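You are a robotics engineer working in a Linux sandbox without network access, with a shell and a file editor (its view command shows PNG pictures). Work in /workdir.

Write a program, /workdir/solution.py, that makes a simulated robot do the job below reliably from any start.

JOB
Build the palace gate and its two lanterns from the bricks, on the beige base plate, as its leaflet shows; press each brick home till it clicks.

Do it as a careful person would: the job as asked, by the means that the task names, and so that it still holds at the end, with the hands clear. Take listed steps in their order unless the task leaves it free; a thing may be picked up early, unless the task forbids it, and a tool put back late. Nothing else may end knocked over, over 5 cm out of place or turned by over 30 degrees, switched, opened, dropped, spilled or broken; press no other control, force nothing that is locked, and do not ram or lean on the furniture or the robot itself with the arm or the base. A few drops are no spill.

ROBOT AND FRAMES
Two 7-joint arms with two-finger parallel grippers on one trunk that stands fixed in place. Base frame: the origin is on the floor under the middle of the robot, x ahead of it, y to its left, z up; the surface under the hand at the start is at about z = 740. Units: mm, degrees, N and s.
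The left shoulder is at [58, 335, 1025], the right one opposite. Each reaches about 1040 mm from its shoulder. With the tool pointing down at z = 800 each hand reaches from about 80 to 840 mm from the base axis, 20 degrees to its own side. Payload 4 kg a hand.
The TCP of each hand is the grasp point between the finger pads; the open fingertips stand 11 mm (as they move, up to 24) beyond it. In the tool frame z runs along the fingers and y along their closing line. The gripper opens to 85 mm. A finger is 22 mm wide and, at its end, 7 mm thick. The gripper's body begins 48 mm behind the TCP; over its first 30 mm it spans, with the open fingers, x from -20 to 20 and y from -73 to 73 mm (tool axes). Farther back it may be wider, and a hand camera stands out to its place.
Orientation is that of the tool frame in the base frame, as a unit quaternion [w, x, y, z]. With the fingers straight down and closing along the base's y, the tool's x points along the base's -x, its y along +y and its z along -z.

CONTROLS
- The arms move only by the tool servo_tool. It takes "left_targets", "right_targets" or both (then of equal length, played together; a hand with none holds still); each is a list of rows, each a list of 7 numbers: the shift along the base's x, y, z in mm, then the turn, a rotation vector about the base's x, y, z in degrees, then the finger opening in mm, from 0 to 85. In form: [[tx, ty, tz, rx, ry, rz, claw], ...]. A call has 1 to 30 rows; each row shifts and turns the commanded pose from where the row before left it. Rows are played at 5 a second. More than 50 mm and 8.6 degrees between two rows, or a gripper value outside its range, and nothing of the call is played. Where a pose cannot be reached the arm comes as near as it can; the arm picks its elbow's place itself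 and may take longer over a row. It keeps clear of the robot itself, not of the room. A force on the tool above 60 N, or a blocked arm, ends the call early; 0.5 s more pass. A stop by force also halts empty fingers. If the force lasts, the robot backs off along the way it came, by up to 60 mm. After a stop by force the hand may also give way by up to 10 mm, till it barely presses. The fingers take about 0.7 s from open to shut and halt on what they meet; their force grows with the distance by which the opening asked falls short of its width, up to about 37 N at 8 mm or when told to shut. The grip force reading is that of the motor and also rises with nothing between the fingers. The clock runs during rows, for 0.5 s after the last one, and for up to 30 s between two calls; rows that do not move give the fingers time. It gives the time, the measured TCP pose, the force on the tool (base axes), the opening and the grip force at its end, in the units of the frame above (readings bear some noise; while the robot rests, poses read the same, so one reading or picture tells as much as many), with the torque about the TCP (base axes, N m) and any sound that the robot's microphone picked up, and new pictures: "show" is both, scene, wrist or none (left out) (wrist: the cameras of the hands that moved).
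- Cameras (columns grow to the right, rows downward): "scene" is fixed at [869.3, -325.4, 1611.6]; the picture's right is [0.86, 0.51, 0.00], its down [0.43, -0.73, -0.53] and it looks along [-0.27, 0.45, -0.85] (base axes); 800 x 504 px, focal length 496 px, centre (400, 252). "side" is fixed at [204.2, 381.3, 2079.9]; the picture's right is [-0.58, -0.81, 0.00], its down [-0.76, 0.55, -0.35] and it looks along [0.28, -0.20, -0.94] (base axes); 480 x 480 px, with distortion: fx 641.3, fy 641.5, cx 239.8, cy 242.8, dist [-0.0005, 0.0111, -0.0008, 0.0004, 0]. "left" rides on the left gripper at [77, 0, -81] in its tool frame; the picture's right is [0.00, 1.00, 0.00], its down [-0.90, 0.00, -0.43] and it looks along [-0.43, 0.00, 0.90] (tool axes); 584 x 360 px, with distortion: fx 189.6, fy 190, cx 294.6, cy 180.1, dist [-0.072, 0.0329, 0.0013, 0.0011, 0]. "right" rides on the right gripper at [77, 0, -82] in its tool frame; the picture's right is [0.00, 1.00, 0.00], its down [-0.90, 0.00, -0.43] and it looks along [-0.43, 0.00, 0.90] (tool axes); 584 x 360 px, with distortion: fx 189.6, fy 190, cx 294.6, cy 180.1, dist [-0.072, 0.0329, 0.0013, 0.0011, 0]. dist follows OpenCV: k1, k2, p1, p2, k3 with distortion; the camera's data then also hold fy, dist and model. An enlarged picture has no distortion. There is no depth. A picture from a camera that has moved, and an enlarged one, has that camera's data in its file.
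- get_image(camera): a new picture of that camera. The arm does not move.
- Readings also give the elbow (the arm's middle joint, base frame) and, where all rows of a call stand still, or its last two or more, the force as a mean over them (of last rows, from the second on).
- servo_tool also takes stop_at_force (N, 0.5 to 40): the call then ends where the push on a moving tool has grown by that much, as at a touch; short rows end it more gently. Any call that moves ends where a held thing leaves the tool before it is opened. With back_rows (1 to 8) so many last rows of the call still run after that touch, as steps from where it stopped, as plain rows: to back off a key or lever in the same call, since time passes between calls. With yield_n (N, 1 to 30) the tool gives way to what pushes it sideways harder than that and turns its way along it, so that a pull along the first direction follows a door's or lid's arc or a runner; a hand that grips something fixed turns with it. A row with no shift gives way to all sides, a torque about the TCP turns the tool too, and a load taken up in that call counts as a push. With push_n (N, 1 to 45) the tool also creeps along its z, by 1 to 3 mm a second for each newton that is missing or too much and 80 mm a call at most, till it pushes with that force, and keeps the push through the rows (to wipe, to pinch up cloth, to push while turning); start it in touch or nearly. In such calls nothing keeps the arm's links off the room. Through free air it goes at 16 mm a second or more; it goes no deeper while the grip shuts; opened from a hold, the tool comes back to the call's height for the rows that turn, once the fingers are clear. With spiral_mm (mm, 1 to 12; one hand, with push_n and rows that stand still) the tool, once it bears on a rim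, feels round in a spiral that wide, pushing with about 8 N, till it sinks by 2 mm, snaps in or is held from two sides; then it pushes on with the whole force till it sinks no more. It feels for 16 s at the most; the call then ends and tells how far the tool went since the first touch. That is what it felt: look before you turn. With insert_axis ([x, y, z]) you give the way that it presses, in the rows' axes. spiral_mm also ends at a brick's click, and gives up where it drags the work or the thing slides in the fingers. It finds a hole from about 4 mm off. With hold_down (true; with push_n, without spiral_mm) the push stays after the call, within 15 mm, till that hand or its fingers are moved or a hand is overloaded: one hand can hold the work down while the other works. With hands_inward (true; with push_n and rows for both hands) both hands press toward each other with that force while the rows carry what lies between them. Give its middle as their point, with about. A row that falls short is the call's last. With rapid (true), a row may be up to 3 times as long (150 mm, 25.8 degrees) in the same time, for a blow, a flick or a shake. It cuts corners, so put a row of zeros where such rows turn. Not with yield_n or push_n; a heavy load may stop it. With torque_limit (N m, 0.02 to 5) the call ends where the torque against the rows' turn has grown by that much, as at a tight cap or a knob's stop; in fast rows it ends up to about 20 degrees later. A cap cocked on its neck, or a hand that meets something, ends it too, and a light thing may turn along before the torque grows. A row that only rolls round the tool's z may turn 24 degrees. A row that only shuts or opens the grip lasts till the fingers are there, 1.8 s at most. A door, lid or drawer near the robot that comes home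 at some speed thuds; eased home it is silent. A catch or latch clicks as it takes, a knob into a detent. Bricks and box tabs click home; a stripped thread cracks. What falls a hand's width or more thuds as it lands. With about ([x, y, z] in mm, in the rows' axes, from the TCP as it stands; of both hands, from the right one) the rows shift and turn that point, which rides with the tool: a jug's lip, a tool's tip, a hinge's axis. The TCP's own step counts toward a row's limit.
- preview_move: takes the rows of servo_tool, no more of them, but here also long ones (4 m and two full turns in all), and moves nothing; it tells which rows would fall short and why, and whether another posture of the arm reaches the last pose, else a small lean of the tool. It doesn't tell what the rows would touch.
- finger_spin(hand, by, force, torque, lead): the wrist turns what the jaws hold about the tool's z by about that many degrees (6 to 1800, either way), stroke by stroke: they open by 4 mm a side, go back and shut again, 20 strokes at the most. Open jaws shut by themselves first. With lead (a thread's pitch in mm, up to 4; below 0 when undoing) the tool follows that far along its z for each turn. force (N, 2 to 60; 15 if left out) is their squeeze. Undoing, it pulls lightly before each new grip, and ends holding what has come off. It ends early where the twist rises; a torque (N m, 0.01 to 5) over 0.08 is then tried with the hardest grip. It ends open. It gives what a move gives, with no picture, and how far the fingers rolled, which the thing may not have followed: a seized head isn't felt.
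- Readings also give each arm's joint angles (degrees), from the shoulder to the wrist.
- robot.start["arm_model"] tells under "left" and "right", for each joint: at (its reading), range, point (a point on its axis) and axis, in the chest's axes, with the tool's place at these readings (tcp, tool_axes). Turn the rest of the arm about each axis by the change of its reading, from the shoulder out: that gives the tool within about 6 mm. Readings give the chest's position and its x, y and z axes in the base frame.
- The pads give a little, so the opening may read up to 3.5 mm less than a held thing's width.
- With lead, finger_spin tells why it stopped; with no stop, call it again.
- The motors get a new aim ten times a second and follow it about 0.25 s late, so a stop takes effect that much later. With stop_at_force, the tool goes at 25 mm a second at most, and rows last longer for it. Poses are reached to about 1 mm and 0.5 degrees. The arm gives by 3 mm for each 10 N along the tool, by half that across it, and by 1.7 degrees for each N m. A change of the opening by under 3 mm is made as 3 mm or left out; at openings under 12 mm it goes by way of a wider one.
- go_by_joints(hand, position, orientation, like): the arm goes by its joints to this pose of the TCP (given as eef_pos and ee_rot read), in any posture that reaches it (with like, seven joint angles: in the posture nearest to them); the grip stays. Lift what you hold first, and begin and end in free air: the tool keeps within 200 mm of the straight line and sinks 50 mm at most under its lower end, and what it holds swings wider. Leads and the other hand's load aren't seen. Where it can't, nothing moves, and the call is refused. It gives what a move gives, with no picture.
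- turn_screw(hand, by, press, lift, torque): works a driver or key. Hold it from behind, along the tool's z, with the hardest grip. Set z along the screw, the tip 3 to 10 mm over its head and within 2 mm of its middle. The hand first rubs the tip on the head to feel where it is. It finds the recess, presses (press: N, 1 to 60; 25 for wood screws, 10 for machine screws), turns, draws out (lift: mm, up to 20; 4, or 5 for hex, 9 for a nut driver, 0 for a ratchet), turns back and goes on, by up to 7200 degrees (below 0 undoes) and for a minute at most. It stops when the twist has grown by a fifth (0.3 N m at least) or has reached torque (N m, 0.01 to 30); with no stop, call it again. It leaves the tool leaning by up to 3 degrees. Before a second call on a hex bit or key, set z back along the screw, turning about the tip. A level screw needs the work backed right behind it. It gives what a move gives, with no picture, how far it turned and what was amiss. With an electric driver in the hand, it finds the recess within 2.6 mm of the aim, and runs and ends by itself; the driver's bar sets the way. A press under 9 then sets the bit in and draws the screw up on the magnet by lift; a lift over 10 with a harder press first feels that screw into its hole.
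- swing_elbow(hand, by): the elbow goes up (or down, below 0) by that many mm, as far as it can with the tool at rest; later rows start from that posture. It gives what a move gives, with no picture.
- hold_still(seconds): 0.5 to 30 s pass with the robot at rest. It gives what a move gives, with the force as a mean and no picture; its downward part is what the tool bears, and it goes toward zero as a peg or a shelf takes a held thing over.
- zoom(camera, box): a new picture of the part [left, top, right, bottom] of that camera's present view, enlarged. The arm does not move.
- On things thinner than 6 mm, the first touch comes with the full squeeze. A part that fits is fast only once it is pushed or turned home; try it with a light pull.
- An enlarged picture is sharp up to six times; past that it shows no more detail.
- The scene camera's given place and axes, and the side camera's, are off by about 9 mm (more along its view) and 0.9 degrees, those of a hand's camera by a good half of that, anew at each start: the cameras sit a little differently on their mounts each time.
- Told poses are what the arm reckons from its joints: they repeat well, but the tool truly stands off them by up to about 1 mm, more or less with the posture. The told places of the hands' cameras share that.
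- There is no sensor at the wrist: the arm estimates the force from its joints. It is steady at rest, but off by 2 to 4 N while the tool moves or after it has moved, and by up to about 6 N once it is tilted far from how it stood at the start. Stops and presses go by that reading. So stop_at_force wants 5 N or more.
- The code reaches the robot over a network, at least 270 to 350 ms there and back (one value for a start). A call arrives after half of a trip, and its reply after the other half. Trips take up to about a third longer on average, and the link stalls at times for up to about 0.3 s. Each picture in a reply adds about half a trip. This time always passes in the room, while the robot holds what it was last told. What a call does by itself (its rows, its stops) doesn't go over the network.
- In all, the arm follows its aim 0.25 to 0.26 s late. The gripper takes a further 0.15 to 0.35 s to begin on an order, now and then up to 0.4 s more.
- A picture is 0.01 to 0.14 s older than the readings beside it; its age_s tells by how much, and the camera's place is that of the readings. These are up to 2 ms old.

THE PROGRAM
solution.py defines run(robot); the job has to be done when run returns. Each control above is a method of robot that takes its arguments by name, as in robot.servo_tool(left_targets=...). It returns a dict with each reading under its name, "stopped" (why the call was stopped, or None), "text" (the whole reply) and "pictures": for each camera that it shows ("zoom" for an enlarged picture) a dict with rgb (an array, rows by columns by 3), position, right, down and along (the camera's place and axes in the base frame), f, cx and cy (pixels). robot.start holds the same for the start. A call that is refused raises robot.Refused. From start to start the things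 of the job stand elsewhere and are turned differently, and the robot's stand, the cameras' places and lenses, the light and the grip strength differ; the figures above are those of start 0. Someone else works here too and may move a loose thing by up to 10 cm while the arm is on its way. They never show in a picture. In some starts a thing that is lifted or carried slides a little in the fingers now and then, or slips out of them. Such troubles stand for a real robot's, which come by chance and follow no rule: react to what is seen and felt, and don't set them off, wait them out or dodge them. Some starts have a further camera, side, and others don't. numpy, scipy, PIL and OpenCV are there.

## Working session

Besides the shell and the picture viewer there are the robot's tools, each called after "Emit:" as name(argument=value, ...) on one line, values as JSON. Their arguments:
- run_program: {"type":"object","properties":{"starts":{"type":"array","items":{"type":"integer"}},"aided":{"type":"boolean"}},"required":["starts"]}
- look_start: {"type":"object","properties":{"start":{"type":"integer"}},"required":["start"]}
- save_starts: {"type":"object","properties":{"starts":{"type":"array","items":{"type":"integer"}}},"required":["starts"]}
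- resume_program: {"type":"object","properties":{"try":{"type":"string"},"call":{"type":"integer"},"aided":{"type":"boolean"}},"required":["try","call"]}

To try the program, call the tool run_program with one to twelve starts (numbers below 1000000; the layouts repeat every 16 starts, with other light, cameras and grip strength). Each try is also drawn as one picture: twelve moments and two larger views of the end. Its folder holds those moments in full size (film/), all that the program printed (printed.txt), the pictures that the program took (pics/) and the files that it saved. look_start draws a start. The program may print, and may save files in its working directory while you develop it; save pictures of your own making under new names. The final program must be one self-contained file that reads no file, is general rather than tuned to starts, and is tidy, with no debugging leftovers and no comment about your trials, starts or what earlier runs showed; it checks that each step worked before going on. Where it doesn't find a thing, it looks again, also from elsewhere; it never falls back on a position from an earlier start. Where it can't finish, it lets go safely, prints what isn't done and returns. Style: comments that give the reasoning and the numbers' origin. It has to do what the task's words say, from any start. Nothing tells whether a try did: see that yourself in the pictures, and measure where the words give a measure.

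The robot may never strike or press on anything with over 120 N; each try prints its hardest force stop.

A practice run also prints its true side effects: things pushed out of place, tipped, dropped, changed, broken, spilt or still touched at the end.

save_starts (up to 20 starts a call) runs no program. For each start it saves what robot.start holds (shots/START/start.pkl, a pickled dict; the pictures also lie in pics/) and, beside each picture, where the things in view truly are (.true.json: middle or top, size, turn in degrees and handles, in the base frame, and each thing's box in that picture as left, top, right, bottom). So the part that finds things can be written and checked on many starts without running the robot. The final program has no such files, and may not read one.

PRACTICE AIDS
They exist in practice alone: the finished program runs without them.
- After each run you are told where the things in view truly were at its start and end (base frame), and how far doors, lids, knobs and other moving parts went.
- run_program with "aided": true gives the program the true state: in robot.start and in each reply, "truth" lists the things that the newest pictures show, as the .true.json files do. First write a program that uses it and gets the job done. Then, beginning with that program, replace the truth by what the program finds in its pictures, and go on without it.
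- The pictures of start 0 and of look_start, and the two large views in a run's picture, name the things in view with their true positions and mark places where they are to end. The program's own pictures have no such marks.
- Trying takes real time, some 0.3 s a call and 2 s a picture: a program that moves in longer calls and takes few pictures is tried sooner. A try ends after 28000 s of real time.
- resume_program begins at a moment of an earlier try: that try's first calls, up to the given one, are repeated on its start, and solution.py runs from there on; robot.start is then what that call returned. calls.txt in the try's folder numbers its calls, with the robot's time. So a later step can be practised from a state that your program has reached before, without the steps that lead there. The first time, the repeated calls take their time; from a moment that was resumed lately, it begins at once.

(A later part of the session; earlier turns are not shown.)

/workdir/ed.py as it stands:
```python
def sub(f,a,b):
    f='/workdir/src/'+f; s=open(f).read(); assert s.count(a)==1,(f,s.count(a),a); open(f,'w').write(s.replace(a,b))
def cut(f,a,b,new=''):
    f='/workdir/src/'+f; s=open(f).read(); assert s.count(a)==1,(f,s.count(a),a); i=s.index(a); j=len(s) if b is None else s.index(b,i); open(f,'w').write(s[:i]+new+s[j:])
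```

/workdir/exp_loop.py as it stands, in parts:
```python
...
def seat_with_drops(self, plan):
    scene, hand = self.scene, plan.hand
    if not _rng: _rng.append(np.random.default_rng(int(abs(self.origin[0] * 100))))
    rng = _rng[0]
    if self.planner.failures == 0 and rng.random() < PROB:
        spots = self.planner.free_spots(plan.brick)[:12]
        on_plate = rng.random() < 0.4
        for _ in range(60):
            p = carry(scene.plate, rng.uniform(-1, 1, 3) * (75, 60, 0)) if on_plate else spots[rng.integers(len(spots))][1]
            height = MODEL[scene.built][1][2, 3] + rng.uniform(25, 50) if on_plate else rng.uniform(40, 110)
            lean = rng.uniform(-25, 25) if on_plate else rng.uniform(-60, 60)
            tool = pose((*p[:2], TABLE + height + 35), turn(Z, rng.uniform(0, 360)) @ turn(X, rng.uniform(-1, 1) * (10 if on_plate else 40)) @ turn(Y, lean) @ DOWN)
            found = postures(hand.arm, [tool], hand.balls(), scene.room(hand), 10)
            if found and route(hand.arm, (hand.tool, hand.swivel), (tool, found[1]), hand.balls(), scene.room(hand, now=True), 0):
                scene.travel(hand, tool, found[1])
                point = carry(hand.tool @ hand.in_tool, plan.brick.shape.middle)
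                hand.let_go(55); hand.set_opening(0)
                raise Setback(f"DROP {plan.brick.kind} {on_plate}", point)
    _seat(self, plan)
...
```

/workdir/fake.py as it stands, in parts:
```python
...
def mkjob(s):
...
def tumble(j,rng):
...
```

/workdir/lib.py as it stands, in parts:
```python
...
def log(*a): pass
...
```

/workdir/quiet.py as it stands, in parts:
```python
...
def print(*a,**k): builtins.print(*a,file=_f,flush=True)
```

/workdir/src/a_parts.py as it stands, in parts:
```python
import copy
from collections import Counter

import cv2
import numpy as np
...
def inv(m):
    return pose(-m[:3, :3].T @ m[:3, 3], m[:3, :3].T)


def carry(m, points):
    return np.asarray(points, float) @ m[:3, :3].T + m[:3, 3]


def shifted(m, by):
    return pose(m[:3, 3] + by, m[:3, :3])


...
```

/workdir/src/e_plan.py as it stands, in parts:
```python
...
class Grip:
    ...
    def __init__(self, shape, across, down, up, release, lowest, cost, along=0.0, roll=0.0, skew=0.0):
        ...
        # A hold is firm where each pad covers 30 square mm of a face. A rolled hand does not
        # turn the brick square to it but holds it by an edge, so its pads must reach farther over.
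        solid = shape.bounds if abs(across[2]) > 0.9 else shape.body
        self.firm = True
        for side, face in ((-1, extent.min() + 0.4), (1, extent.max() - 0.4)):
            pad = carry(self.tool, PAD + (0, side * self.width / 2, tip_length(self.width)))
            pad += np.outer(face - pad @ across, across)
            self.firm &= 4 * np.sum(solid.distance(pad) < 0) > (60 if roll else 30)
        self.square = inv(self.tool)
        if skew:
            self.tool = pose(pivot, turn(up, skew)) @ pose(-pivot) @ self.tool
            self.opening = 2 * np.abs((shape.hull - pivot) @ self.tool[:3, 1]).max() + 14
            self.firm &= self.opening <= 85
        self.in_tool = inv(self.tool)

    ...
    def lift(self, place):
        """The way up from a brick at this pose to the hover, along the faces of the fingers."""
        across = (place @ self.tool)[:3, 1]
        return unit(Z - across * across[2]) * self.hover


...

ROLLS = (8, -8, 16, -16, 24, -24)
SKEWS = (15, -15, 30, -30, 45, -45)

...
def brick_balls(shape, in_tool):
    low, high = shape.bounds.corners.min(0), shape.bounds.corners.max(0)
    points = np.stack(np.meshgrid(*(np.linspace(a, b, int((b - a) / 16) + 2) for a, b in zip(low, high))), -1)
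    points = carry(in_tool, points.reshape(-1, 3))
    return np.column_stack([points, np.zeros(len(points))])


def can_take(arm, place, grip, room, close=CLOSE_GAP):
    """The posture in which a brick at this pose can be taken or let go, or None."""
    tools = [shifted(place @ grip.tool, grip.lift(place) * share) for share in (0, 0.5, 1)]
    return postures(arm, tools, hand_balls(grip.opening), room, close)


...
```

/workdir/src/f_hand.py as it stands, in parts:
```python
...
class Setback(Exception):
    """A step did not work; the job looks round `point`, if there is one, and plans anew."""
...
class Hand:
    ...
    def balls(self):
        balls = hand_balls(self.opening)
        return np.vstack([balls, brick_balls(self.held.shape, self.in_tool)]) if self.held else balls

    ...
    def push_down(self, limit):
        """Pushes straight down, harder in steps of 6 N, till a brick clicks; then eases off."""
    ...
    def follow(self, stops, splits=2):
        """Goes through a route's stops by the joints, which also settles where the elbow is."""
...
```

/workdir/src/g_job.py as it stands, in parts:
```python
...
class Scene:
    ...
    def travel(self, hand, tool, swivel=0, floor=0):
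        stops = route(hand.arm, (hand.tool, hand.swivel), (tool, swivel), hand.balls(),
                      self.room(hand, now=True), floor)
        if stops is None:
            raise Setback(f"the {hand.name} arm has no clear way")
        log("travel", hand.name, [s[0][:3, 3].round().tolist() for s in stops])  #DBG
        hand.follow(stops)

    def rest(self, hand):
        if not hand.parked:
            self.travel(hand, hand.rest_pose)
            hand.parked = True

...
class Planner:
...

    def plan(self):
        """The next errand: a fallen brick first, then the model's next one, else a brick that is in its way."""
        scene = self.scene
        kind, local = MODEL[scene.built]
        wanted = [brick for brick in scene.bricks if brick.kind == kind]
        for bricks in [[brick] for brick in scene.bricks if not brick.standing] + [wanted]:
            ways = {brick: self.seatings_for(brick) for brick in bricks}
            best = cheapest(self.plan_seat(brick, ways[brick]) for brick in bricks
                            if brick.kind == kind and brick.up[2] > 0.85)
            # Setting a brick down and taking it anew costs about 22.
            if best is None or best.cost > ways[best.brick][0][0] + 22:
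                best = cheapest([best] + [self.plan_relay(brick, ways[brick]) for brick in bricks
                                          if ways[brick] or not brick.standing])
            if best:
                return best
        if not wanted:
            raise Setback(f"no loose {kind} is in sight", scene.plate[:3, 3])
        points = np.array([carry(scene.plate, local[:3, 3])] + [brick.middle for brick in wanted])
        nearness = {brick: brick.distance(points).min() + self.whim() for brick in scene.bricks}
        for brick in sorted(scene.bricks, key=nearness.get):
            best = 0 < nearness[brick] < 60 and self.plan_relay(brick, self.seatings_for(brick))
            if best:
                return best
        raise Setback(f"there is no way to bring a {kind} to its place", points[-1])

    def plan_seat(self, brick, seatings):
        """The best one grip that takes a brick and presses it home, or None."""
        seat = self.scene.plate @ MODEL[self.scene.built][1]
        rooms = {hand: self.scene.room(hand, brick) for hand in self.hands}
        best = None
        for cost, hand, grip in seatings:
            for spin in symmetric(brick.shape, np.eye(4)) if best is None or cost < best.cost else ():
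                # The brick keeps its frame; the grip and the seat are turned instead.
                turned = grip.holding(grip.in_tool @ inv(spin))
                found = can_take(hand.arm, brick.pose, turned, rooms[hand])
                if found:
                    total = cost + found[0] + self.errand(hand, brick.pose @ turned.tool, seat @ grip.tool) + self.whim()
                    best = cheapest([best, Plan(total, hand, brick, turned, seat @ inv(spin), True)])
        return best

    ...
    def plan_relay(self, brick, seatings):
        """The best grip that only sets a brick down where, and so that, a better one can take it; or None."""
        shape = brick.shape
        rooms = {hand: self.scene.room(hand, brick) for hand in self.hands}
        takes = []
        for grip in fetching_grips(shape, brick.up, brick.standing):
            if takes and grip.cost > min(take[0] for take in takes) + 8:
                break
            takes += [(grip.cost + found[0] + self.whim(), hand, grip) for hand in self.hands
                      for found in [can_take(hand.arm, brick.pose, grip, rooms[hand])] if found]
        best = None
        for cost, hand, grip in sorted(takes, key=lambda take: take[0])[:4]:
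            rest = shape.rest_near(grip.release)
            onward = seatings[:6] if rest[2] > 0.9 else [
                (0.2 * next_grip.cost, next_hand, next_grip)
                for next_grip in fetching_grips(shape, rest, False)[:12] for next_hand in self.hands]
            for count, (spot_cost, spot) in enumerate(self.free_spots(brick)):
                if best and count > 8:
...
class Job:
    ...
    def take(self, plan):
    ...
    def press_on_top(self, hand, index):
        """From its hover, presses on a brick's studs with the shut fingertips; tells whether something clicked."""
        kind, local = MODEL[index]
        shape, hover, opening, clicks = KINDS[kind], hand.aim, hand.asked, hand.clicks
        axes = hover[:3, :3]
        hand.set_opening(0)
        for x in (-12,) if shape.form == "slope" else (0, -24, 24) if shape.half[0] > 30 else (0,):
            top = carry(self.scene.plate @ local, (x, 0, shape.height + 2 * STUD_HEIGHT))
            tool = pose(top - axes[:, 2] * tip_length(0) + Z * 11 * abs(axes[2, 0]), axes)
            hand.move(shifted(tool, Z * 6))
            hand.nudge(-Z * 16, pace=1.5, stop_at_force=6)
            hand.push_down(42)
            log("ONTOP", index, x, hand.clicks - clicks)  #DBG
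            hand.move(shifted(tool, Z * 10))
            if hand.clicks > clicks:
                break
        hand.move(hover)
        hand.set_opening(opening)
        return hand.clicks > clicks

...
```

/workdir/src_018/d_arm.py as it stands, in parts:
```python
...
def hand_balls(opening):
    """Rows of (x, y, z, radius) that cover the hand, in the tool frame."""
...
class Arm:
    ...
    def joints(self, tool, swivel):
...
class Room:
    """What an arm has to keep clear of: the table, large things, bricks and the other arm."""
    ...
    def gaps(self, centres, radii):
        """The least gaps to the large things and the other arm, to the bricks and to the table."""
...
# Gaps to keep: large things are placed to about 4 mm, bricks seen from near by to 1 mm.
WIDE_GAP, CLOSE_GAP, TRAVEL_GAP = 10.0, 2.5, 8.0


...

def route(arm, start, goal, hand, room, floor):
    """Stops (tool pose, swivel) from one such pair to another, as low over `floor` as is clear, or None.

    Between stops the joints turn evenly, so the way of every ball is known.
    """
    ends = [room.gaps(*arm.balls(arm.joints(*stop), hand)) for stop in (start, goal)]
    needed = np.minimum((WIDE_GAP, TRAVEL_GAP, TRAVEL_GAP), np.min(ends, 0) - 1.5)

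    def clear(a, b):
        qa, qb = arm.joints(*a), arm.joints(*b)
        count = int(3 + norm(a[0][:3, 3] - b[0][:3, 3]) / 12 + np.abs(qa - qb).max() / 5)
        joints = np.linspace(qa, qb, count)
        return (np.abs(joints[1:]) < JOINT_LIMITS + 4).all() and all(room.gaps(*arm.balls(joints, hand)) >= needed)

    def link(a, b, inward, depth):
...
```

View /workdir/v/t.png

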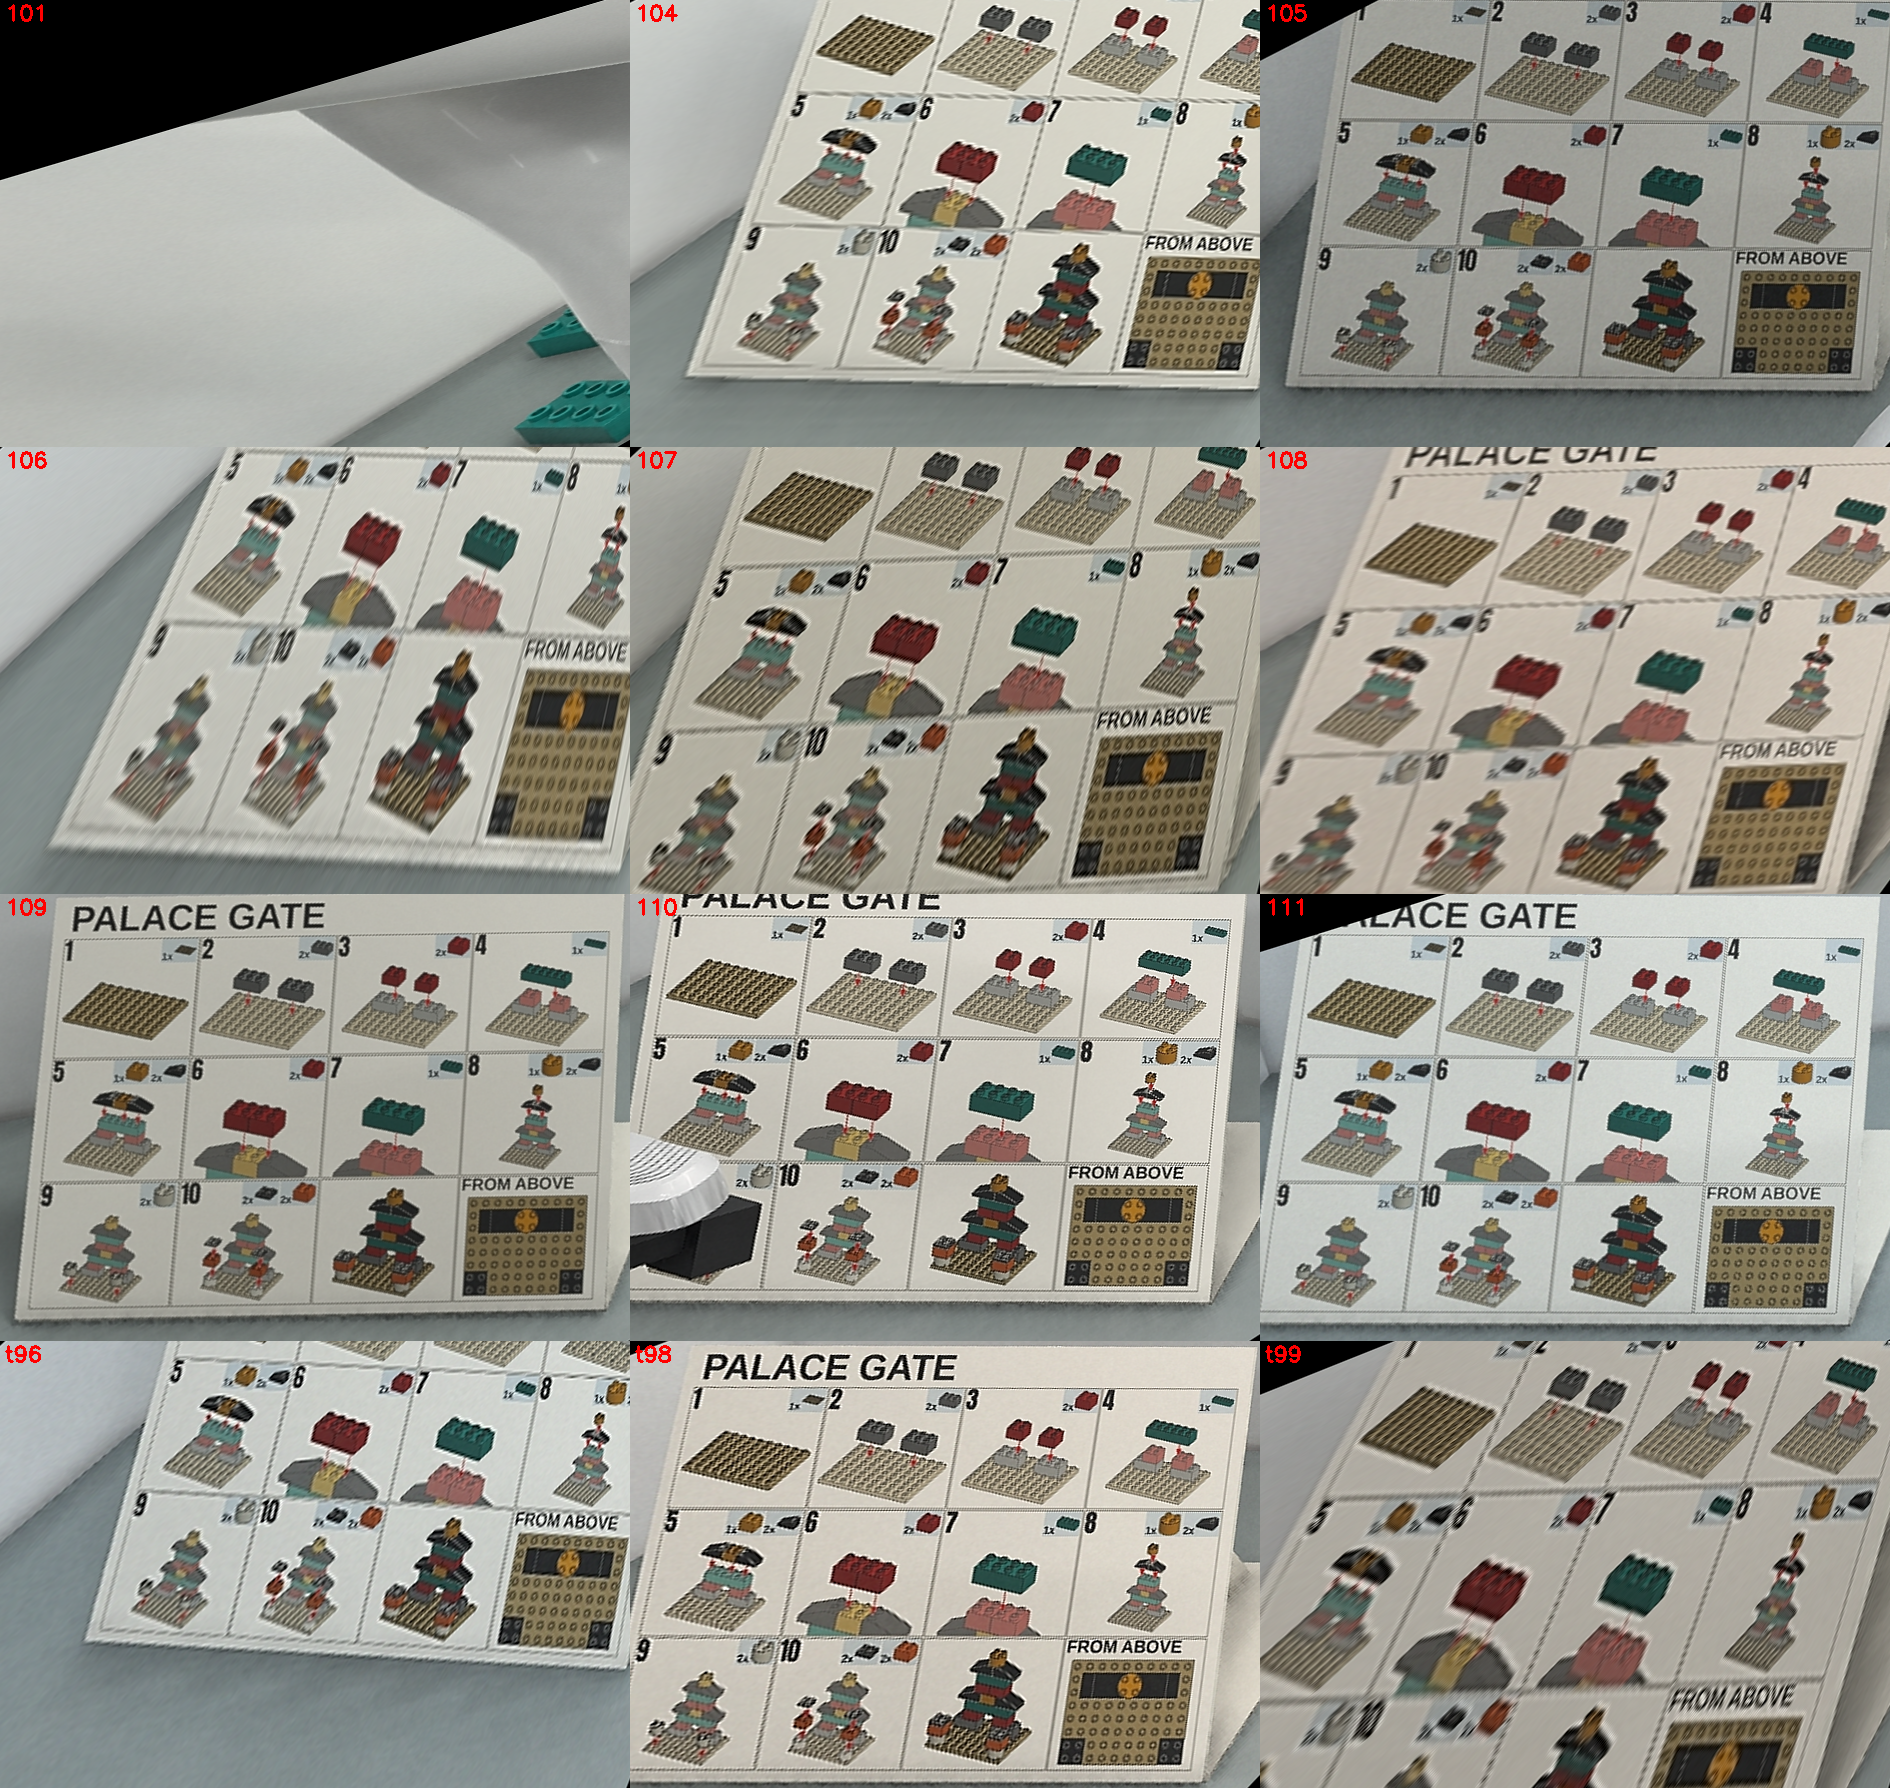

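```bash
cd /workdir; cat > /tmp/e.py <<'E'
from ed import *
sub('e_plan.py','        self.square = inv(self.tool)\n','')
sub('e_plan.py','ROLLS = (8, -8, 16, -16, 24, -24)\nSKEWS','# How far the hand may stand awry to a brick that a wall or the leaflet hems in (see Grip).\nROLLS = (8, -8, 16, -16, 24, -24)\nSKEWS')
sub('g_job.py','hand.push_down(42)','hand.push_down(52)      # as hard as stays clear of the robot\'s own stop at 60 N')
E
./py /tmp/e.py; cat fake.py | head -80; (time timeout 550 ./py fake.py 0.15 3 9 11 2) 2>&1 | tail -30
```

```text
from lib import *
import lib,sys
class Refused(Exception): pass
class Robot:
    Refused=Refused
    def __init__(s):
        s.start=pickle.load(open('shots/0/start.pkl','rb')); s.t=0; s.calls=0; s.high=0
        s.arm={h:Arm(h,(60,330*k,1025)) for h,k in (('left',1),('right',-1))}
        s.tool={h:toolpose(s.start,h) for h in s.arm}; s.sw={h:s.arm[h].swivel(s.tool[h],np.array(s.start[h+'_elbow'])) for h in s.arm}; s.op={h:85. for h in s.arm}; s.width=31.7
    def reply(s):
        r={'stopped':None,'time':s.t}; s.calls+=1
        for h,T in s.tool.items():
            x,y,z,w=Rotation.from_matrix(T[:3,:3]).as_quat(); q=s.arm[h].joints(T,s.sw[h])
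            r.update({h+'_eef_pos':T[:3,3].copy(),h+'_ee_rot':[w,x,y,z],h+'_force':[0,0,0],h+'_opening':s.op[h] or s.width,h+'_elbow':s.arm[h].places(q)[0][0],h+'_ft_torque':0,h+'_grip_force':0})
        return r
    def servo_tool(s,**k):
        for h in s.arm:
            for r in k.get(h+'_targets',[]):
                s.tool[h]=pose(s.tool[h][:3,3]+r[:3],turn(r[3:6])@s.tool[h][:3,:3]); s.op[h]=r[6]; s.t+=.2
        s.t+=.9; return s.reply()
    def go_by_joints(s,hand,position,orientation,like):
        a=s.arm[hand]; q0=a.joints(s.tool[hand],s.sw[hand]); e,_,T=a.places(np.array(like))
        s.tool[hand]=pose(position,Rotation.from_quat([*orientation[1:],orientation[0]]).as_matrix()); s.sw[hand]=a.swivel(s.tool[hand],e[0])
        s.t+=1.3+abs(q0-like).max()/25; return s.reply()
W=pickle.load(open('data/world.pkl','rb'))
def mkjob(s):
    w=W[s]; r=Robot(); j=Job(r); c=j.scene
    c.fixtures=[(LEAFLET,w['leaflet']),(WALL,w['wall'] if w['wall'] is not None else flat(600,560,740,0))]
    c.bricks=[Brick(k,flat(*p[:2,3],TABLE,yaw_of(p))) for k,p,q in w['bricks']]; c.plate=w['plate']
    c.ground=cv2.convexHull(np.float32([b.middle for b in c.bricks]+list(carry(c.plate,PLATE.body.corners)))[:,:2].copy())
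    for h,y in zip(c.hands,(377,-37)): c.travel(h,pose((590,y,1000),turn(Z,90*h.arm.side)@DOWN))
    j.planner.orient_plate(); j.origin=c.plate[:3,3]
    c.sight=lambda h,b:True; c.measure_plate=lambda h,l,cv:(None,c.plate); c.inspect=lambda h:0
    j.feel_for_studs=lambda h,home,r:h.move(shifted(home,Z*3))
    for h in c.hands:
        h.measure_held=lambda:True; h.push_down=lambda l,h=h:setattr(h,"clicks",h.clicks+1)
    return r,j
def tumble(j,rng):
    c=j.scene; b=next(b for b in c.bricks if b.kind==MODEL[c.built][0]); sh=b.shape
    for _ in range(300):
        onplate=rng.random()<.3
        p=carry(c.plate,rng.uniform(-1,1,3)*(70,54,0)) if onplate else b.middle+(c.plate[:3,3]-b.middle)*rng.random()+rng.normal(0,50,3)
        rest=sh.rests[rng.integers(len(sh.rests))] if sh.form!='round' else sh.rests[rng.choice([0,1,3,-1])]
        if abs(rest[0])>.99 and sh.half[0]>30: continue
        P=sh.lying(turn(Z,rng.uniform(0,360))@righting(rest),p,TABLE+10.55*onplate)
        pts=brick_balls(sh,P)[:,:3]
        if p[0]>350 and all(s.distance(carry(inv(q),pts+Z*.3)).min()>0 for s,q in [(s.bounds,q) for s,q in c.known(b)]+c.fixtures) and (onplate or PLATE.body.distance(carry(inv(c.plate),pts*(1,1,0)+Z*743)).min()>0): break
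    b.pose=P; return '<%s %s%s %s>'%(b.kind.replace(' ',''),np.round(rest,1).tolist(),' P' if onplate else '',(carry(inv(c.plate),b.middle) if onplate else b.middle)[:2].round().tolist())
if __name__=='__main__':
  prob=float(sys.argv[1])
  for s in map(int,sys.argv[2:]) if sys.argv[2:] else range(16):
    t=time.time(); r,j=mkjob(s%16); c=j.scene; out=[]; rng=np.random.default_rng(s); seen=-1; worst=0
    try:
        while c.built<20:
            if seen<c.built and rng.random()<prob: out.append(tumble(j,rng))
            seen=c.built; t1=time.time()
            p=j.planner.plan(); r.width=p.grip.width; worst=max(worst,time.time()-t1)
            lean=angle_between((p.brick.pose@p.grip.tool)[:3,2],-Z)
            out.append((p.hand.name[0].upper() if p.final else '['+p.hand.name[0])+('%.0f'%lean if lean>1 else '')+('w' if p.grip.width>40 else 'z' if p.grip.width<28 else '')+('' if p.final else ('' if p.brick.kind==MODEL[c.built][0] else p.brick.kind)+']'))
            j.take(p); (j.seat if p.final else j.put_down)(p)
            if len(out)>85: break
        j.clear_hands()
    except Setback as e: out.append('SETBACK '+str(e))
    print(s,'cpu %.0f/%.0f sim %.0f'%(time.time()-t,worst,r.t),' '.join(out),flush=True)
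3 cpu 16/2 sim 590 <grey2x3 [1.0, 0.0, 0.0] P [42.0, 9.0]> [l24] L [l8w] L L <red2x2 [0.0, 1.0, 0.0] [543.0, -90.0]> [r32] R L L L L <red2x2 [1.0, 0.0, 0.0] [523.0, -83.0]> [l32] L <red2x2 [0.0, 1.0, 0.0] [393.0, 175.0]> [r32] L L L L10 L L L5 L L15 L R
9 cpu 14/4 sim 562 R L10 L L L R R R <red2x2 [1.0, 0.0, 0.0] [714.0, -39.0]> [l32] R R L [lw] L [l16] L L10 L5 L15 L L L R
11 cpu 19/4 sim 645 <grey2x3 [-1.0, 0.0, 0.0] [532.0, -30.0]> [l32] R [l11] R R R L10 R R <blackslope [0.0, 0.0, 1.0] [536.0, -81.0]> R R [l] R [l] R R [l] R R R L5 <orange2x2 [1.0, 0.0, 0.0] [437.0, 308.0]> [l32] L L5 L R
2 cpu 13/4 sim 319 R L L <red2x2 [-0.0, -0.0, -1.0] [672.0, -105.0]> [l38] [r33] R L R R R R L L <blackslope [1.0, 0.0, 0.0] P [28.0, -5.0]> [l16] SETBACK the left arm has no clear way

real	1m3.493s
user	1m16.895s
sys	0m0.212s
```

```bash
cd /workdir; cat > /tmp/f2.py <<'E'
from fake import *
s=2; prob=.15
r,j=mkjob(s%16); c=j.scene; rng=np.random.default_rng(s); seen=-1
try:
    while c.built<20:
        if seen<c.built and rng.random()<prob: print(tumble(j,rng))
        seen=c.built
        p=j.planner.plan(); r.width=p.grip.width
        j.take(p); (j.seat if p.final else j.put_down)(p)
except Setback as e:
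    import traceback; traceback.print_exc()
    h=p.hand; print(c.built,h.held and h.held.kind,p.final,carry(inv(c.plate),h.tool[:3,3]),h.tool[:3,2],h.swivel,h.arm.joints(h.tool,h.swivel))
    goal=shifted(p.goal@p.grip.tool,p.grip.lift(p.goal)); print(goal[:3,3],goal[:3,2],h.arm.joints(goal,0))
    room=c.room(h,now=True)
    for z in range(0,120,10): print(z,np.round(room.gaps(*h.arm.balls(h.arm.joints(shifted(h.tool,Z*z),h.swivel),h.balls())),1),np.round(room.gaps(*h.arm.balls(h.arm.joints(shifted(goal,Z*z),0),h.balls())),1))
E
./py /tmp/f2.py
```

```text
<red2x2 [-0.0, -0.0, -1.0] [672.0, -105.0]>
<blackslope [1.0, 0.0, 0.0] P [28.0, -5.0]>
11 None False [  0.    32.   162.72] [ 0.  0. -1.] 0.005152315762935448 [30.88 46.3  -0.01 62.89  0.01 70.81 69.92]
[473.    22.78 824.15] [ 0.    0.28 -0.96] [43.54 48.32  0.   77.26 12.62 66.11 40.15]
0 [172.9  14.9 140.6] [129.8  19.2  59.9]
10 [172.4  24.9 150.6] [131.7  21.4  69.9]
20 [171.9  30.  160.6] [134.1  21.4  79.9]
30 [171.5  30.  170.6] [136.9  27.1  89.9]
40 [171.1  30.  180.6] [140.1  29.5  99.9]
50 [170.7  30.  190.6] [143.7  29.5 109.9]
60 [170.4  30.  200.6] [144.5  30.  119.9]
70 [170.1  30.  210.6] [144.7  30.  129.9]
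80 [169.9  30.  220.6] [145.3  30.  139.9]
90 [169.7  30.  230.6] [144.6  30.  149.9]
100 [169.6  30.  240.6] [143.6  30.  159.9]
110 [169.5  30.  250.6] [141.9  30.  169.9]Traceback (most recent call last):
  File "/tmp/f2.py", line 9, in <module>
    j.take(p); (j.seat if p.final else j.put_down)(p)
    ~~~~~~^^^
  File "/workdir/src/g_job.py", line 444, in take
    scene.travel(hand, shifted(brick.pose @ grip.tool, grip.lift(brick.pose)),
    ~~~~~~~~~~~~^^^^^^^^^^^^^^^^^^^^^^^^^^^^^^^^^^^^^^^^^^^^^^^^^^^^^^^^^^^^^^
                 can_take(hand.arm, brick.pose, grip, room)[1])
                 ^^^^^^^^^^^^^^^^^^^^^^^^^^^^^^^^^^^^^^^^^^^^^^
  File "/workdir/src/g_job.py", line 51, in travel
    raise Setback(f"the {hand.name} arm has no clear way")
lib.Setback: the left arm has no clear way
```

```bash
cd /workdir; sed -i 's/goal=shifted(p.goal@p.grip.tool,p.grip.lift(p.goal))/goal=shifted(p.brick.pose@p.grip.tool,p.grip.lift(p.brick.pose)); print(inv(c.plate)@goal,h.opening,p.grip.opening)/' /tmp/f2.py; ./py /tmp/f2.py 2>/dev/null
```

```text
<red2x2 [-0.0, -0.0, -1.0] [672.0, -105.0]>
<blackslope [1.0, 0.0, 0.0] P [28.0, -5.0]>
11 None False [  0.    32.   162.72] [ 0.  0. -1.] 0.005152315762935448 [30.88 46.3  -0.01 62.89  0.01 70.81 69.92]
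[[-0.01 -1.    0.   28.23]
 [-0.96  0.01  0.28 -8.93]
 [-0.28 -0.   -0.96 94.7 ]
 [ 0.    0.    0.    1.  ]] 41.739999999999995 51.08764631611809
[621.19  41.58 834.7 ] [-0.27  0.05 -0.96] [ 25.33  71.95   0.    22.25  -3.89 101.33 -14.21]
0 [172.9  14.9 140.6] [158.8   8.1  70.4]
10 [172.4  24.9 150.6] [162.3   8.1  80.4]
20 [171.9  30.  160.6] [165.7   8.1  90.4]
30 [171.5  30.  170.6] [169.1   8.1 100.4]
40 [171.1  30.  180.6] [172.5   8.1 110.4]
50 [170.7  30.  190.6] [176.    8.1 120.4]
60 [170.4  30.  200.6] [178.6  10.8 130.4]
70 [170.1  30.  210.6] [179.2  18.3 140.4]
80 [169.9  30.  220.6] [179.   26.6 149.8]
90 [169.7  30.  230.6] [178.7  30.  159.1]
100 [169.6  30.  240.6] [178.4  30.  168.4]
110 [169.5  30.  250.6] [178.2  30.  177.5]
```

```bash
cd /workdir; cat > /tmp/e.py <<'E'
from ed import *
sub('d_arm.py','''WIDE_GAP, CLOSE_GAP, TRAVEL_GAP = 10.0, 2.5, 8.0
''','''WIDE_GAP, CLOSE_GAP = 10.0, 2.5
TRAVEL_GAPS = ((WIDE_GAP, 8.0, 8.0), (7.0, 3.5, 5.0))       # as Room.gaps gives them: as a rule, and at a pinch
''')
sub('d_arm.py','def route(arm, start, goal, hand, room, floor):','def route(arm, start, goal, hand, room, floor, gaps):')
sub('d_arm.py','np.minimum((WIDE_GAP, TRAVEL_GAP, TRAVEL_GAP), np.min(ends, 0) - 1.5)','np.minimum(gaps, np.min(ends, 0) - 1.5)')
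sub('g_job.py','''        stops = route(hand.arm, (hand.tool, hand.swivel), (tool, swivel), hand.balls(),
                      self.room(hand, now=True), floor)
        if stops is None:
            raise Setback(f"the {hand.name} arm has no clear way")
        log("travel", hand.name, [s[0][:3, 3].round().tolist() for s in stops])  #DBG
        hand.follow(stops)
''','''        room = self.room(hand, now=True)
        for gaps in TRAVEL_GAPS:
            stops = route(hand.arm, (hand.tool, hand.swivel), (tool, swivel), hand.balls(), room, floor, gaps)
            if stops:
                log("travel", hand.name, [s[0][:3, 3].round().tolist() for s in stops], "PINCH" * (gaps[0] < 10))  #DBG
                hand.follow(stops)
                return
        raise Setback(f"the {hand.name} arm has no clear way")
''')
E
./py /tmp/e.py; sed -i 's/scene.room(hand, now=True), 0):/scene.room(hand, now=True), 0, TRAVEL_GAPS[0]):/' exp_loop.py; grep -n "route(" *.py | grep -v solution; (time timeout 550 ./py fake.py 0.15 2 18 19 20 21 22 23 24 25 26 27 28 29 30 31 32 33) 2>&1 | tail -30
```

```text
exp_drop.py:23:                if found and route(hand.arm, (hand.tool, hand.swivel), (tool, found[1]), hand.balls(), job.room(hand, now=True)): break
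exp_loop.py:18:            if found and route(hand.arm, (hand.tool, hand.swivel), (tool, found[1]), hand.balls(), scene.room(hand, now=True), 0, TRAVEL_GAPS[0]):
2 cpu 15/4 sim 319 R L L <red2x2 [-0.0, -0.0, -1.0] [672.0, -105.0]> [l38] [r33] R L R R R R L L <blackslope [1.0, 0.0, 0.0] P [28.0, -5.0]> [l16] SETBACK the left arm has no clear way
18 cpu 9/1 sim 531 R L L <red2x2 [1.0, 0.0, 0.0] P [-67.0, -39.0]> [r32] R L R R R R L L L R R10 L L10 L L5 R L10
19 cpu 25/9 sim 600 L [l8w] L L <red2x2 [0.0, 1.0, 0.0] [574.0, -29.0]> [r32] R L L L L L L L L L10 <yellowround [-0.0, -0.0, -1.0] P [37.0, -4.0]> [l38] [l32] L L L5 L L15 L <blackcap [0.0, 1.0, 0.0] [427.0, -56.0]> [l32] L
20 cpu 13/2 sim 598 L5 R <red2x2 [-0.0, -1.0, 0.0] [464.0, -140.0]> [r32] L L <teal2x6 [0.0, 1.0, 0.0] P [-68.0, 3.0]> [l8z] [l40z] [l32] L L L5 L L5 R5 L L5 L R10 L R L L L10 R
21 cpu 21/4 sim 567 L L L <red2x2 [-0.0, -1.0, 0.0] [557.0, 182.0]> [l32] L L R5 R L L L5 <teal2x4 [0.0, 1.0, 0.0] P [40.0, -34.0]> [lz] [l32w] L L5 L15 L L L L <orange2x2 [0.0, 1.0, 0.0] P [19.0, -53.0]> [r32] L R5 <blackcap [1.0, 0.0, 0.0] P [28.0, -19.0]> SETBACK there is no way to bring a black cap to its place
22 cpu 13/2 sim 563 R L10 <red2x2 [0.0, 0.0, 1.0] [408.0, 157.0]> L L <teal2x6 [0.0, 0.0, 1.0] [651.0, 263.0]> L R R L R <red2x2 [-0.0, -1.0, 0.0] [642.0, -88.0]> [r16] R L <blackslope [-0.4, 0.0, -0.9] [593.0, 128.0]> [l61] [l33] L L R R10 L10 L L5 L L
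23 cpu 10/1 sim 561 R5 L <red2x2 [1.0, 0.0, 0.0] [496.0, -161.0]> [r32] R R L5 R R5 R <red2x2 [1.0, 0.0, 0.0] [550.0, 80.0]> [r32] R R L10 L10 L15 R L5 R L5 L L5 R
24 cpu 22/7 sim 594 L L15 L L L L5 L <blackslope [0.0, 0.0, 1.0] [417.0, 256.0]> L L L L <blackslope [-0.4, 0.0, -0.9] [633.0, 240.0]> [l] [l45] [l32] L <blackslope [-0.0, -1.0, -0.0] [551.0, -103.0]> [l32w] L L L L L <orange2x2 [0.0, 1.0, 0.0] [449.0, 447.0]> [l9] L L L
25 cpu 35/5 sim 710 R <grey2x3 [1.0, 0.0, 0.0] P [-18.0, -54.0]> [l32] L <red2x2 [0.0, 1.0, 0.0] P [6.0, 10.0]> [l16] [l32] L L <teal2x6 [-0.0, -1.0, 0.0] [625.0, 181.0]> [l40z] [l32] L <yellow2x2 [0.0, 0.0, 1.0] [599.0, -283.0]> R R R R <red2x2 [0.0, 1.0, 0.0] P [61.0, -3.0]> [r8z] [r32] R L <blackslope [-0.0, -1.0, -0.0] [790.0, 277.0]> [l8w] [l32w] L [lw] L L10 L5 L15 L L L R
26 cpu 11/2 sim 533 R R <red2x2 [-1.0, 0.0, 0.0] [516.0, 193.0]> [l32] L L L R R R R R L L L R R R L L5 R <blackcap [-0.0, -1.0, 0.0] [628.0, 147.0]> [r32] L
27 cpu 31/9 sim 728 R [l11] R <red2x2 [-0.0, -0.0, -1.0] [472.0, -174.0]> [r38] [r32] R R L10 R <blackslope [0.0, 0.0, 1.0] P [50.0, -30.0]> [rw] R R <red2x2 [0.0, 1.0, 0.0] [456.0, 194.0]> [r32] R R [l] R R <blackslope [0.0, 1.0, 0.0] [681.0, 315.0]> [l32w] R R R <whiteround [-0.0, -0.0, -1.0] [583.0, 41.0]> [l38] [l32] L5 L L5 L R
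28 cpu 16/4 sim 346 R [l8w] L L <red2x2 [-0.0, -0.0, -1.0] P [3.0, 13.0]> [r18] [r38] [l33] L L L <blackslope [0.0, 0.0, 1.0] [527.0, 127.0]> L L <red2x2 [1.0, 0.0, 0.0] [609.0, -251.0]> [r32] R <red2x2 [-0.0, -0.0, -1.0] P [37.0, -13.0]> [l6] SETBACK the left arm has no clear way
29 cpu 15/4 sim 577 <grey2x3 [0.0, 1.0, 0.0] P [-37.0, 31.0]> [r32w] R L5 L L L R <blackslope [-0.0, -1.0, -0.0] [652.0, 158.0]> [l24w] L L <red2x2 [-0.0, -1.0, 0.0] [567.0, 310.0]> [l32] L R L L <blackslope [0.0, 0.0, 1.0] [686.0, -44.0]> R L5 L L <orange2x2 [0.0, 0.0, 1.0] P [9.0, -1.0]> [l24] L L L R
30 cpu 11/2 sim 497 R L5 <red2x2 [0.0, 0.0, 1.0] [645.0, 48.0]> L L L L L L L L5 L L L R5 R <whiteround [1.0, 0.0, 0.0] [388.0, 326.0]> [r32] L L L L R
31 cpu 15/3 sim 551 L <grey2x3 [-0.0, -1.0, 0.0] P [-30.0, -21.0]> [lz] [l32w] L L L L5 R R L <red2x2 [-1.0, 0.0, 0.0] [599.0, -156.0]> [r32] R R L L15 L15 R L R10 L L R L15
32 cpu 12/2 sim 567 L L L L L R R L L R5 L [l16w] L [l16w] L R5 R L L L5 <blackcap [0.0, 1.0, 0.0] [677.0, 306.0]> [l16] L R
33 cpu 18/8 sim 632 L L15 L L10 L10 L10 L5 L15 L5 R10 L10 <blackslope [0.0, 0.0, 1.0] P [-22.0, -52.0]> [r] R10 L15 R10 R <whiteround [-0.0, -0.0, -1.0] [804.0, 182.0]> [l35] [l35] R5 L [l16] R10 R R10

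real	4m51.982s
user	5m51.020s
sys	0m0.267s
```

```bash
cd /workdir; cat > /tmp/e.py <<'E'
from ed import *
sub('g_job.py','''    def plan(self):
        """The next errand''','''    @staticmethod
    def can_fetch(hand, brick, grip, room):
        """The posture in which a hand can take a brick and also come away with it, or None."""
        found = can_take(hand.arm, brick.pose, grip, room)
        # An outstretched arm cannot rise without drawing in, which it must not do behind the gate.
        way_out = found and route(
            hand.arm, (shifted(brick.pose @ grip.tool, grip.lift(brick.pose)), found[1]), (hand.rest_pose, 0),
            np.vstack([hand_balls(grip.opening), brick_balls(brick.shape, grip.in_tool)]), room, 0, TRAVEL_GAPS[-1])
        return found if way_out else None

    def plan(self):
        """The next errand''')
sub('g_job.py','found = can_take(hand.arm, brick.pose, turned, rooms[hand])','found = self.can_fetch(hand, brick, turned, rooms[hand])')
sub('g_job.py','for found in [can_take(hand.arm, brick.pose, grip, rooms[hand])] if found]','for found in [self.can_fetch(hand, brick, grip, rooms[hand])] if found]')
E
./py /tmp/e.py; (timeout 550 ./py fake.py 0.15 2 28 21 27 > /tmp/o1 2>&1 &  timeout 550 ./py fake.py 0 > /tmp/o2 2>&1; wait; cat /tmp/o1 /tmp/o2)
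```

```text
2 cpu 29/6 sim 319 R L L <red2x2 [-0.0, -0.0, -1.0] [672.0, -105.0]> [l38] [r33] R L R R R R L L <blackslope [1.0, 0.0, 0.0] P [28.0, -5.0]> [l16] SETBACK the left arm has no clear way
28 cpu 33/7 sim 346 R [l8w] L L <red2x2 [-0.0, -0.0, -1.0] P [3.0, 13.0]> [r18] [r38] [l33] L L L <blackslope [0.0, 0.0, 1.0] [527.0, 127.0]> L L <red2x2 [1.0, 0.0, 0.0] [609.0, -251.0]> [r32] R <red2x2 [-0.0, -0.0, -1.0] P [37.0, -13.0]> [l6] SETBACK the left arm has no clear way
21 cpu 48/6 sim 567 L L L <red2x2 [-0.0, -1.0, 0.0] [557.0, 182.0]> [l32] L L R5 R L L L5 <teal2x4 [0.0, 1.0, 0.0] P [40.0, -34.0]> [lz] [l32w] L L5 L15 L L L L <orange2x2 [0.0, 1.0, 0.0] P [19.0, -53.0]> [r32] L R5 <blackcap [1.0, 0.0, 0.0] P [28.0, -19.0]> SETBACK there is no way to bring a black cap to its place
27 cpu 97/29 sim 728 R [l11] R <red2x2 [-0.0, -0.0, -1.0] [472.0, -174.0]> [r38] [r32] R R L10 R <blackslope [0.0, 0.0, 1.0] P [50.0, -30.0]> [rw] R R <red2x2 [0.0, 1.0, 0.0] [456.0, 194.0]> [r32] R R [l] R R <blackslope [0.0, 1.0, 0.0] [681.0, 315.0]> [l32w] R R R <whiteround [-0.0, -0.0, -1.0] [583.0, 41.0]> [l38] [l32] L5 L L5 L R
0 cpu 28/3 sim 538 L L L L L R R L L R5 L [l16w] L [l16w] L R5 R L L L5 L R
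1 cpu 29/3 sim 618 L L15 L L10 L10 L10 L5 L15 L5 R10 L10 L5 [r8w] L15 R10 R [l8] R5 L [l16] R10 R R10
2 cpu 21/2 sim 485 R L L L L R R R R L L L R R10 L L10 L L5 R L10
3 cpu 31/3 sim 492 L [l8w] L L L L L L L L R L L L10 L L L5 L L15 L R
4 cpu 25/4 sim 503 L5 R L L L5 L L5 L L5 R5 L L5 L R10 L R L L L10 R
5 cpu 24/2 sim 474 L L L L L R5 R L L L5 L L5 L15 L L L L L R5 L10
6 cpu 28/3 sim 479 R L10 L L L R R L R R L L L R R10 L10 L L5 L L
7 cpu 25/2 sim 516 R5 L R R L5 R R5 R R L5 L10 L10 L15 R L5 R L5 L L5 R
8 cpu 21/3 sim 452 L L15 L L L L5 L L L L L L R L L L L L15 L L
9 cpu 26/5 sim 527 R L10 L L L R R R R R L [lw] L [l16] L L10 L5 L15 L L L R
10 cpu 17/2 sim 486 R R R R L R R R R L L L L R R R L L5 R L
11 cpu 32/6 sim 603 R [l11] R R R L10 R R R R [l] R [l] R R [l] R R R L5 L L5 L R
12 cpu 16/2 sim 537 R [l8w] L L L L L L L L5 R5 L L R5 R5 R5 L5 R10 L15 R5 L5
13 cpu 20/2 sim 475 R L5 L L L R L L L R L L R5 L5 L L L L L R
14 cpu 19/3 sim 470 R L5 L L L L L L L L5 L L L R5 R L5 L L L R
15 cpu 19/2 sim 489 L R R R L5 R R L L R L L15 L15 R L R10 L L R L15
```

```bash
cd /workdir; cat >> /tmp/f2.py <<'E'
    sw=can_take(h.arm,p.brick.pose,p.grip,c.room(h,p.brick))[1]; print('sw',sw)
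    for name,rm,balls in (('now',room,h.balls()),('now,open',room,hand_balls(p.grip.opening)),('plan',c.room(h,p.brick),h.balls()),('plan,open',c.room(h,p.brick),hand_balls(p.grip.opening))):
        for a,b,n in (((h.tool,h.swivel),(goal,sw),'in'),((goal,sw),(h.tool,h.swivel),'out'),((goal,sw),(h.rest_pose,0),'rest'),((h.rest_pose,0),(goal,sw),'from rest')):
            w=route(h.arm,a,b,balls,rm,0,TRAVEL_GAPS[-1]); print(name,n,w and [s[0][:3,3].round().tolist() for s in w])
E
./py /tmp/f2.py 2>/dev/null | tail -17
```

```text
sw 0
now in None
now out None
now rest [[583.0, 202.0, 922.0], [420.0, 330.0, 1010.0]]
now from rest [[583.0, 202.0, 922.0], [621.0, 42.0, 835.0]]
now,open in None
now,open out None
now,open rest [[583.0, 202.0, 922.0], [420.0, 330.0, 1010.0]]
now,open from rest [[583.0, 202.0, 922.0], [621.0, 42.0, 835.0]]
plan in None
plan out None
plan rest [[583.0, 202.0, 922.0], [420.0, 330.0, 1010.0]]
plan from rest [[583.0, 202.0, 922.0], [621.0, 42.0, 835.0]]
plan,open in None
plan,open out None
plan,open rest [[583.0, 202.0, 922.0], [420.0, 330.0, 1010.0]]
plan,open from rest [[583.0, 202.0, 922.0], [621.0, 42.0, 835.0]]
```

```bash
cd /workdir; cat > /tmp/e.py <<'E'
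from ed import *
cut('g_job.py','        room = self.room(hand, now=True)\n        for gaps','        raise Setback(f"the {hand.name} arm has no clear way")','''        """Takes a hand to a pose: directly if it can, else by way of its rest."""
        room, balls = self.room(hand, now=True), hand.balls()
        start, goal = (hand.tool, hand.swivel), (tool, swivel)
        for ends, gaps in product(([start, goal], [start, (hand.rest_pose, 0), goal]), TRAVEL_GAPS):
            legs = [route(hand.arm, a, b, balls, room, floor, gaps) for a, b in zip(ends, ends[1:])]
            if all(legs):
                log("travel", hand.name, [s[0][:3, 3].round().tolist() for s in sum(legs, [])], "PINCH" * (gaps[0] < 10), "VIA" * (len(legs) > 1))  #DBG
                hand.follow(sum(legs, []))
                return
''')
sub('a_parts.py','from collections import Counter\n','from collections import Counter\nfrom itertools import product\n')
E
cat ed.py; ./py /tmp/e.py; sed -n 44,62p src/g_job.py; (timeout 550 ./py fake.py 0.15 2 > /tmp/o1 2>&1 &  timeout 550 ./py fake.py 0.15 28 > /tmp/o2 2>&1; wait; cat /tmp/o1 /tmp/o2)
```

```text
def sub(f,a,b):
    f='/workdir/src/'+f; s=open(f).read(); assert s.count(a)==1,(f,s.count(a),a); open(f,'w').write(s.replace(a,b))
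def cut(f,a,b,new=''):
    f='/workdir/src/'+f; s=open(f).read(); assert s.count(a)==1,(f,s.count(a),a); i=s.index(a); j=len(s) if b is None else s.index(b,i); open(f,'w').write(s[:i]+new+s[j:])
        small = [(shape.bounds, place) for shape, place in self.known(without, count)]
        return Room(self.fixtures, small, (centres[radii > 4], radii[radii > 4]))

    def travel(self, hand, tool, swivel=0, floor=0):
        """Takes a hand to a pose: directly if it can, else by way of its rest."""
        room, balls = self.room(hand, now=True), hand.balls()
        start, goal = (hand.tool, hand.swivel), (tool, swivel)
        for ends, gaps in product(([start, goal], [start, (hand.rest_pose, 0), goal]), TRAVEL_GAPS):
            legs = [route(hand.arm, a, b, balls, room, floor, gaps) for a, b in zip(ends, ends[1:])]
            if all(legs):
                log("travel", hand.name, [s[0][:3, 3].round().tolist() for s in sum(legs, [])], "PINCH" * (gaps[0] < 10), "VIA" * (len(legs) > 1))  #DBG
                hand.follow(sum(legs, []))
                return
        raise Setback(f"the {hand.name} arm has no clear way")

    def rest(self, hand):
        if not hand.parked:
            self.travel(hand, hand.rest_pose)
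            hand.parked = True
2 cpu 48/7 sim 608 R L L <red2x2 [-0.0, -0.0, -1.0] [672.0, -105.0]> [l38] [r33] R L R R R R L L <blackslope [1.0, 0.0, 0.0] P [28.0, -5.0]> [l16] [l32] L L R10 L L10 L L5 R L10
28 cpu 53/10 sim 703 R [l8w] L L <red2x2 [-0.0, -0.0, -1.0] P [3.0, 13.0]> [r18] [r38] [l33] L L L <blackslope [0.0, 0.0, 1.0] [527.0, 127.0]> L L <red2x2 [1.0, 0.0, 0.0] [609.0, -251.0]> [r32] R <red2x2 [-0.0, -0.0, -1.0] P [37.0, -13.0]> [l6] [l32] L L L R5 R5 R5 L5 R10 L15 R5 L5
```

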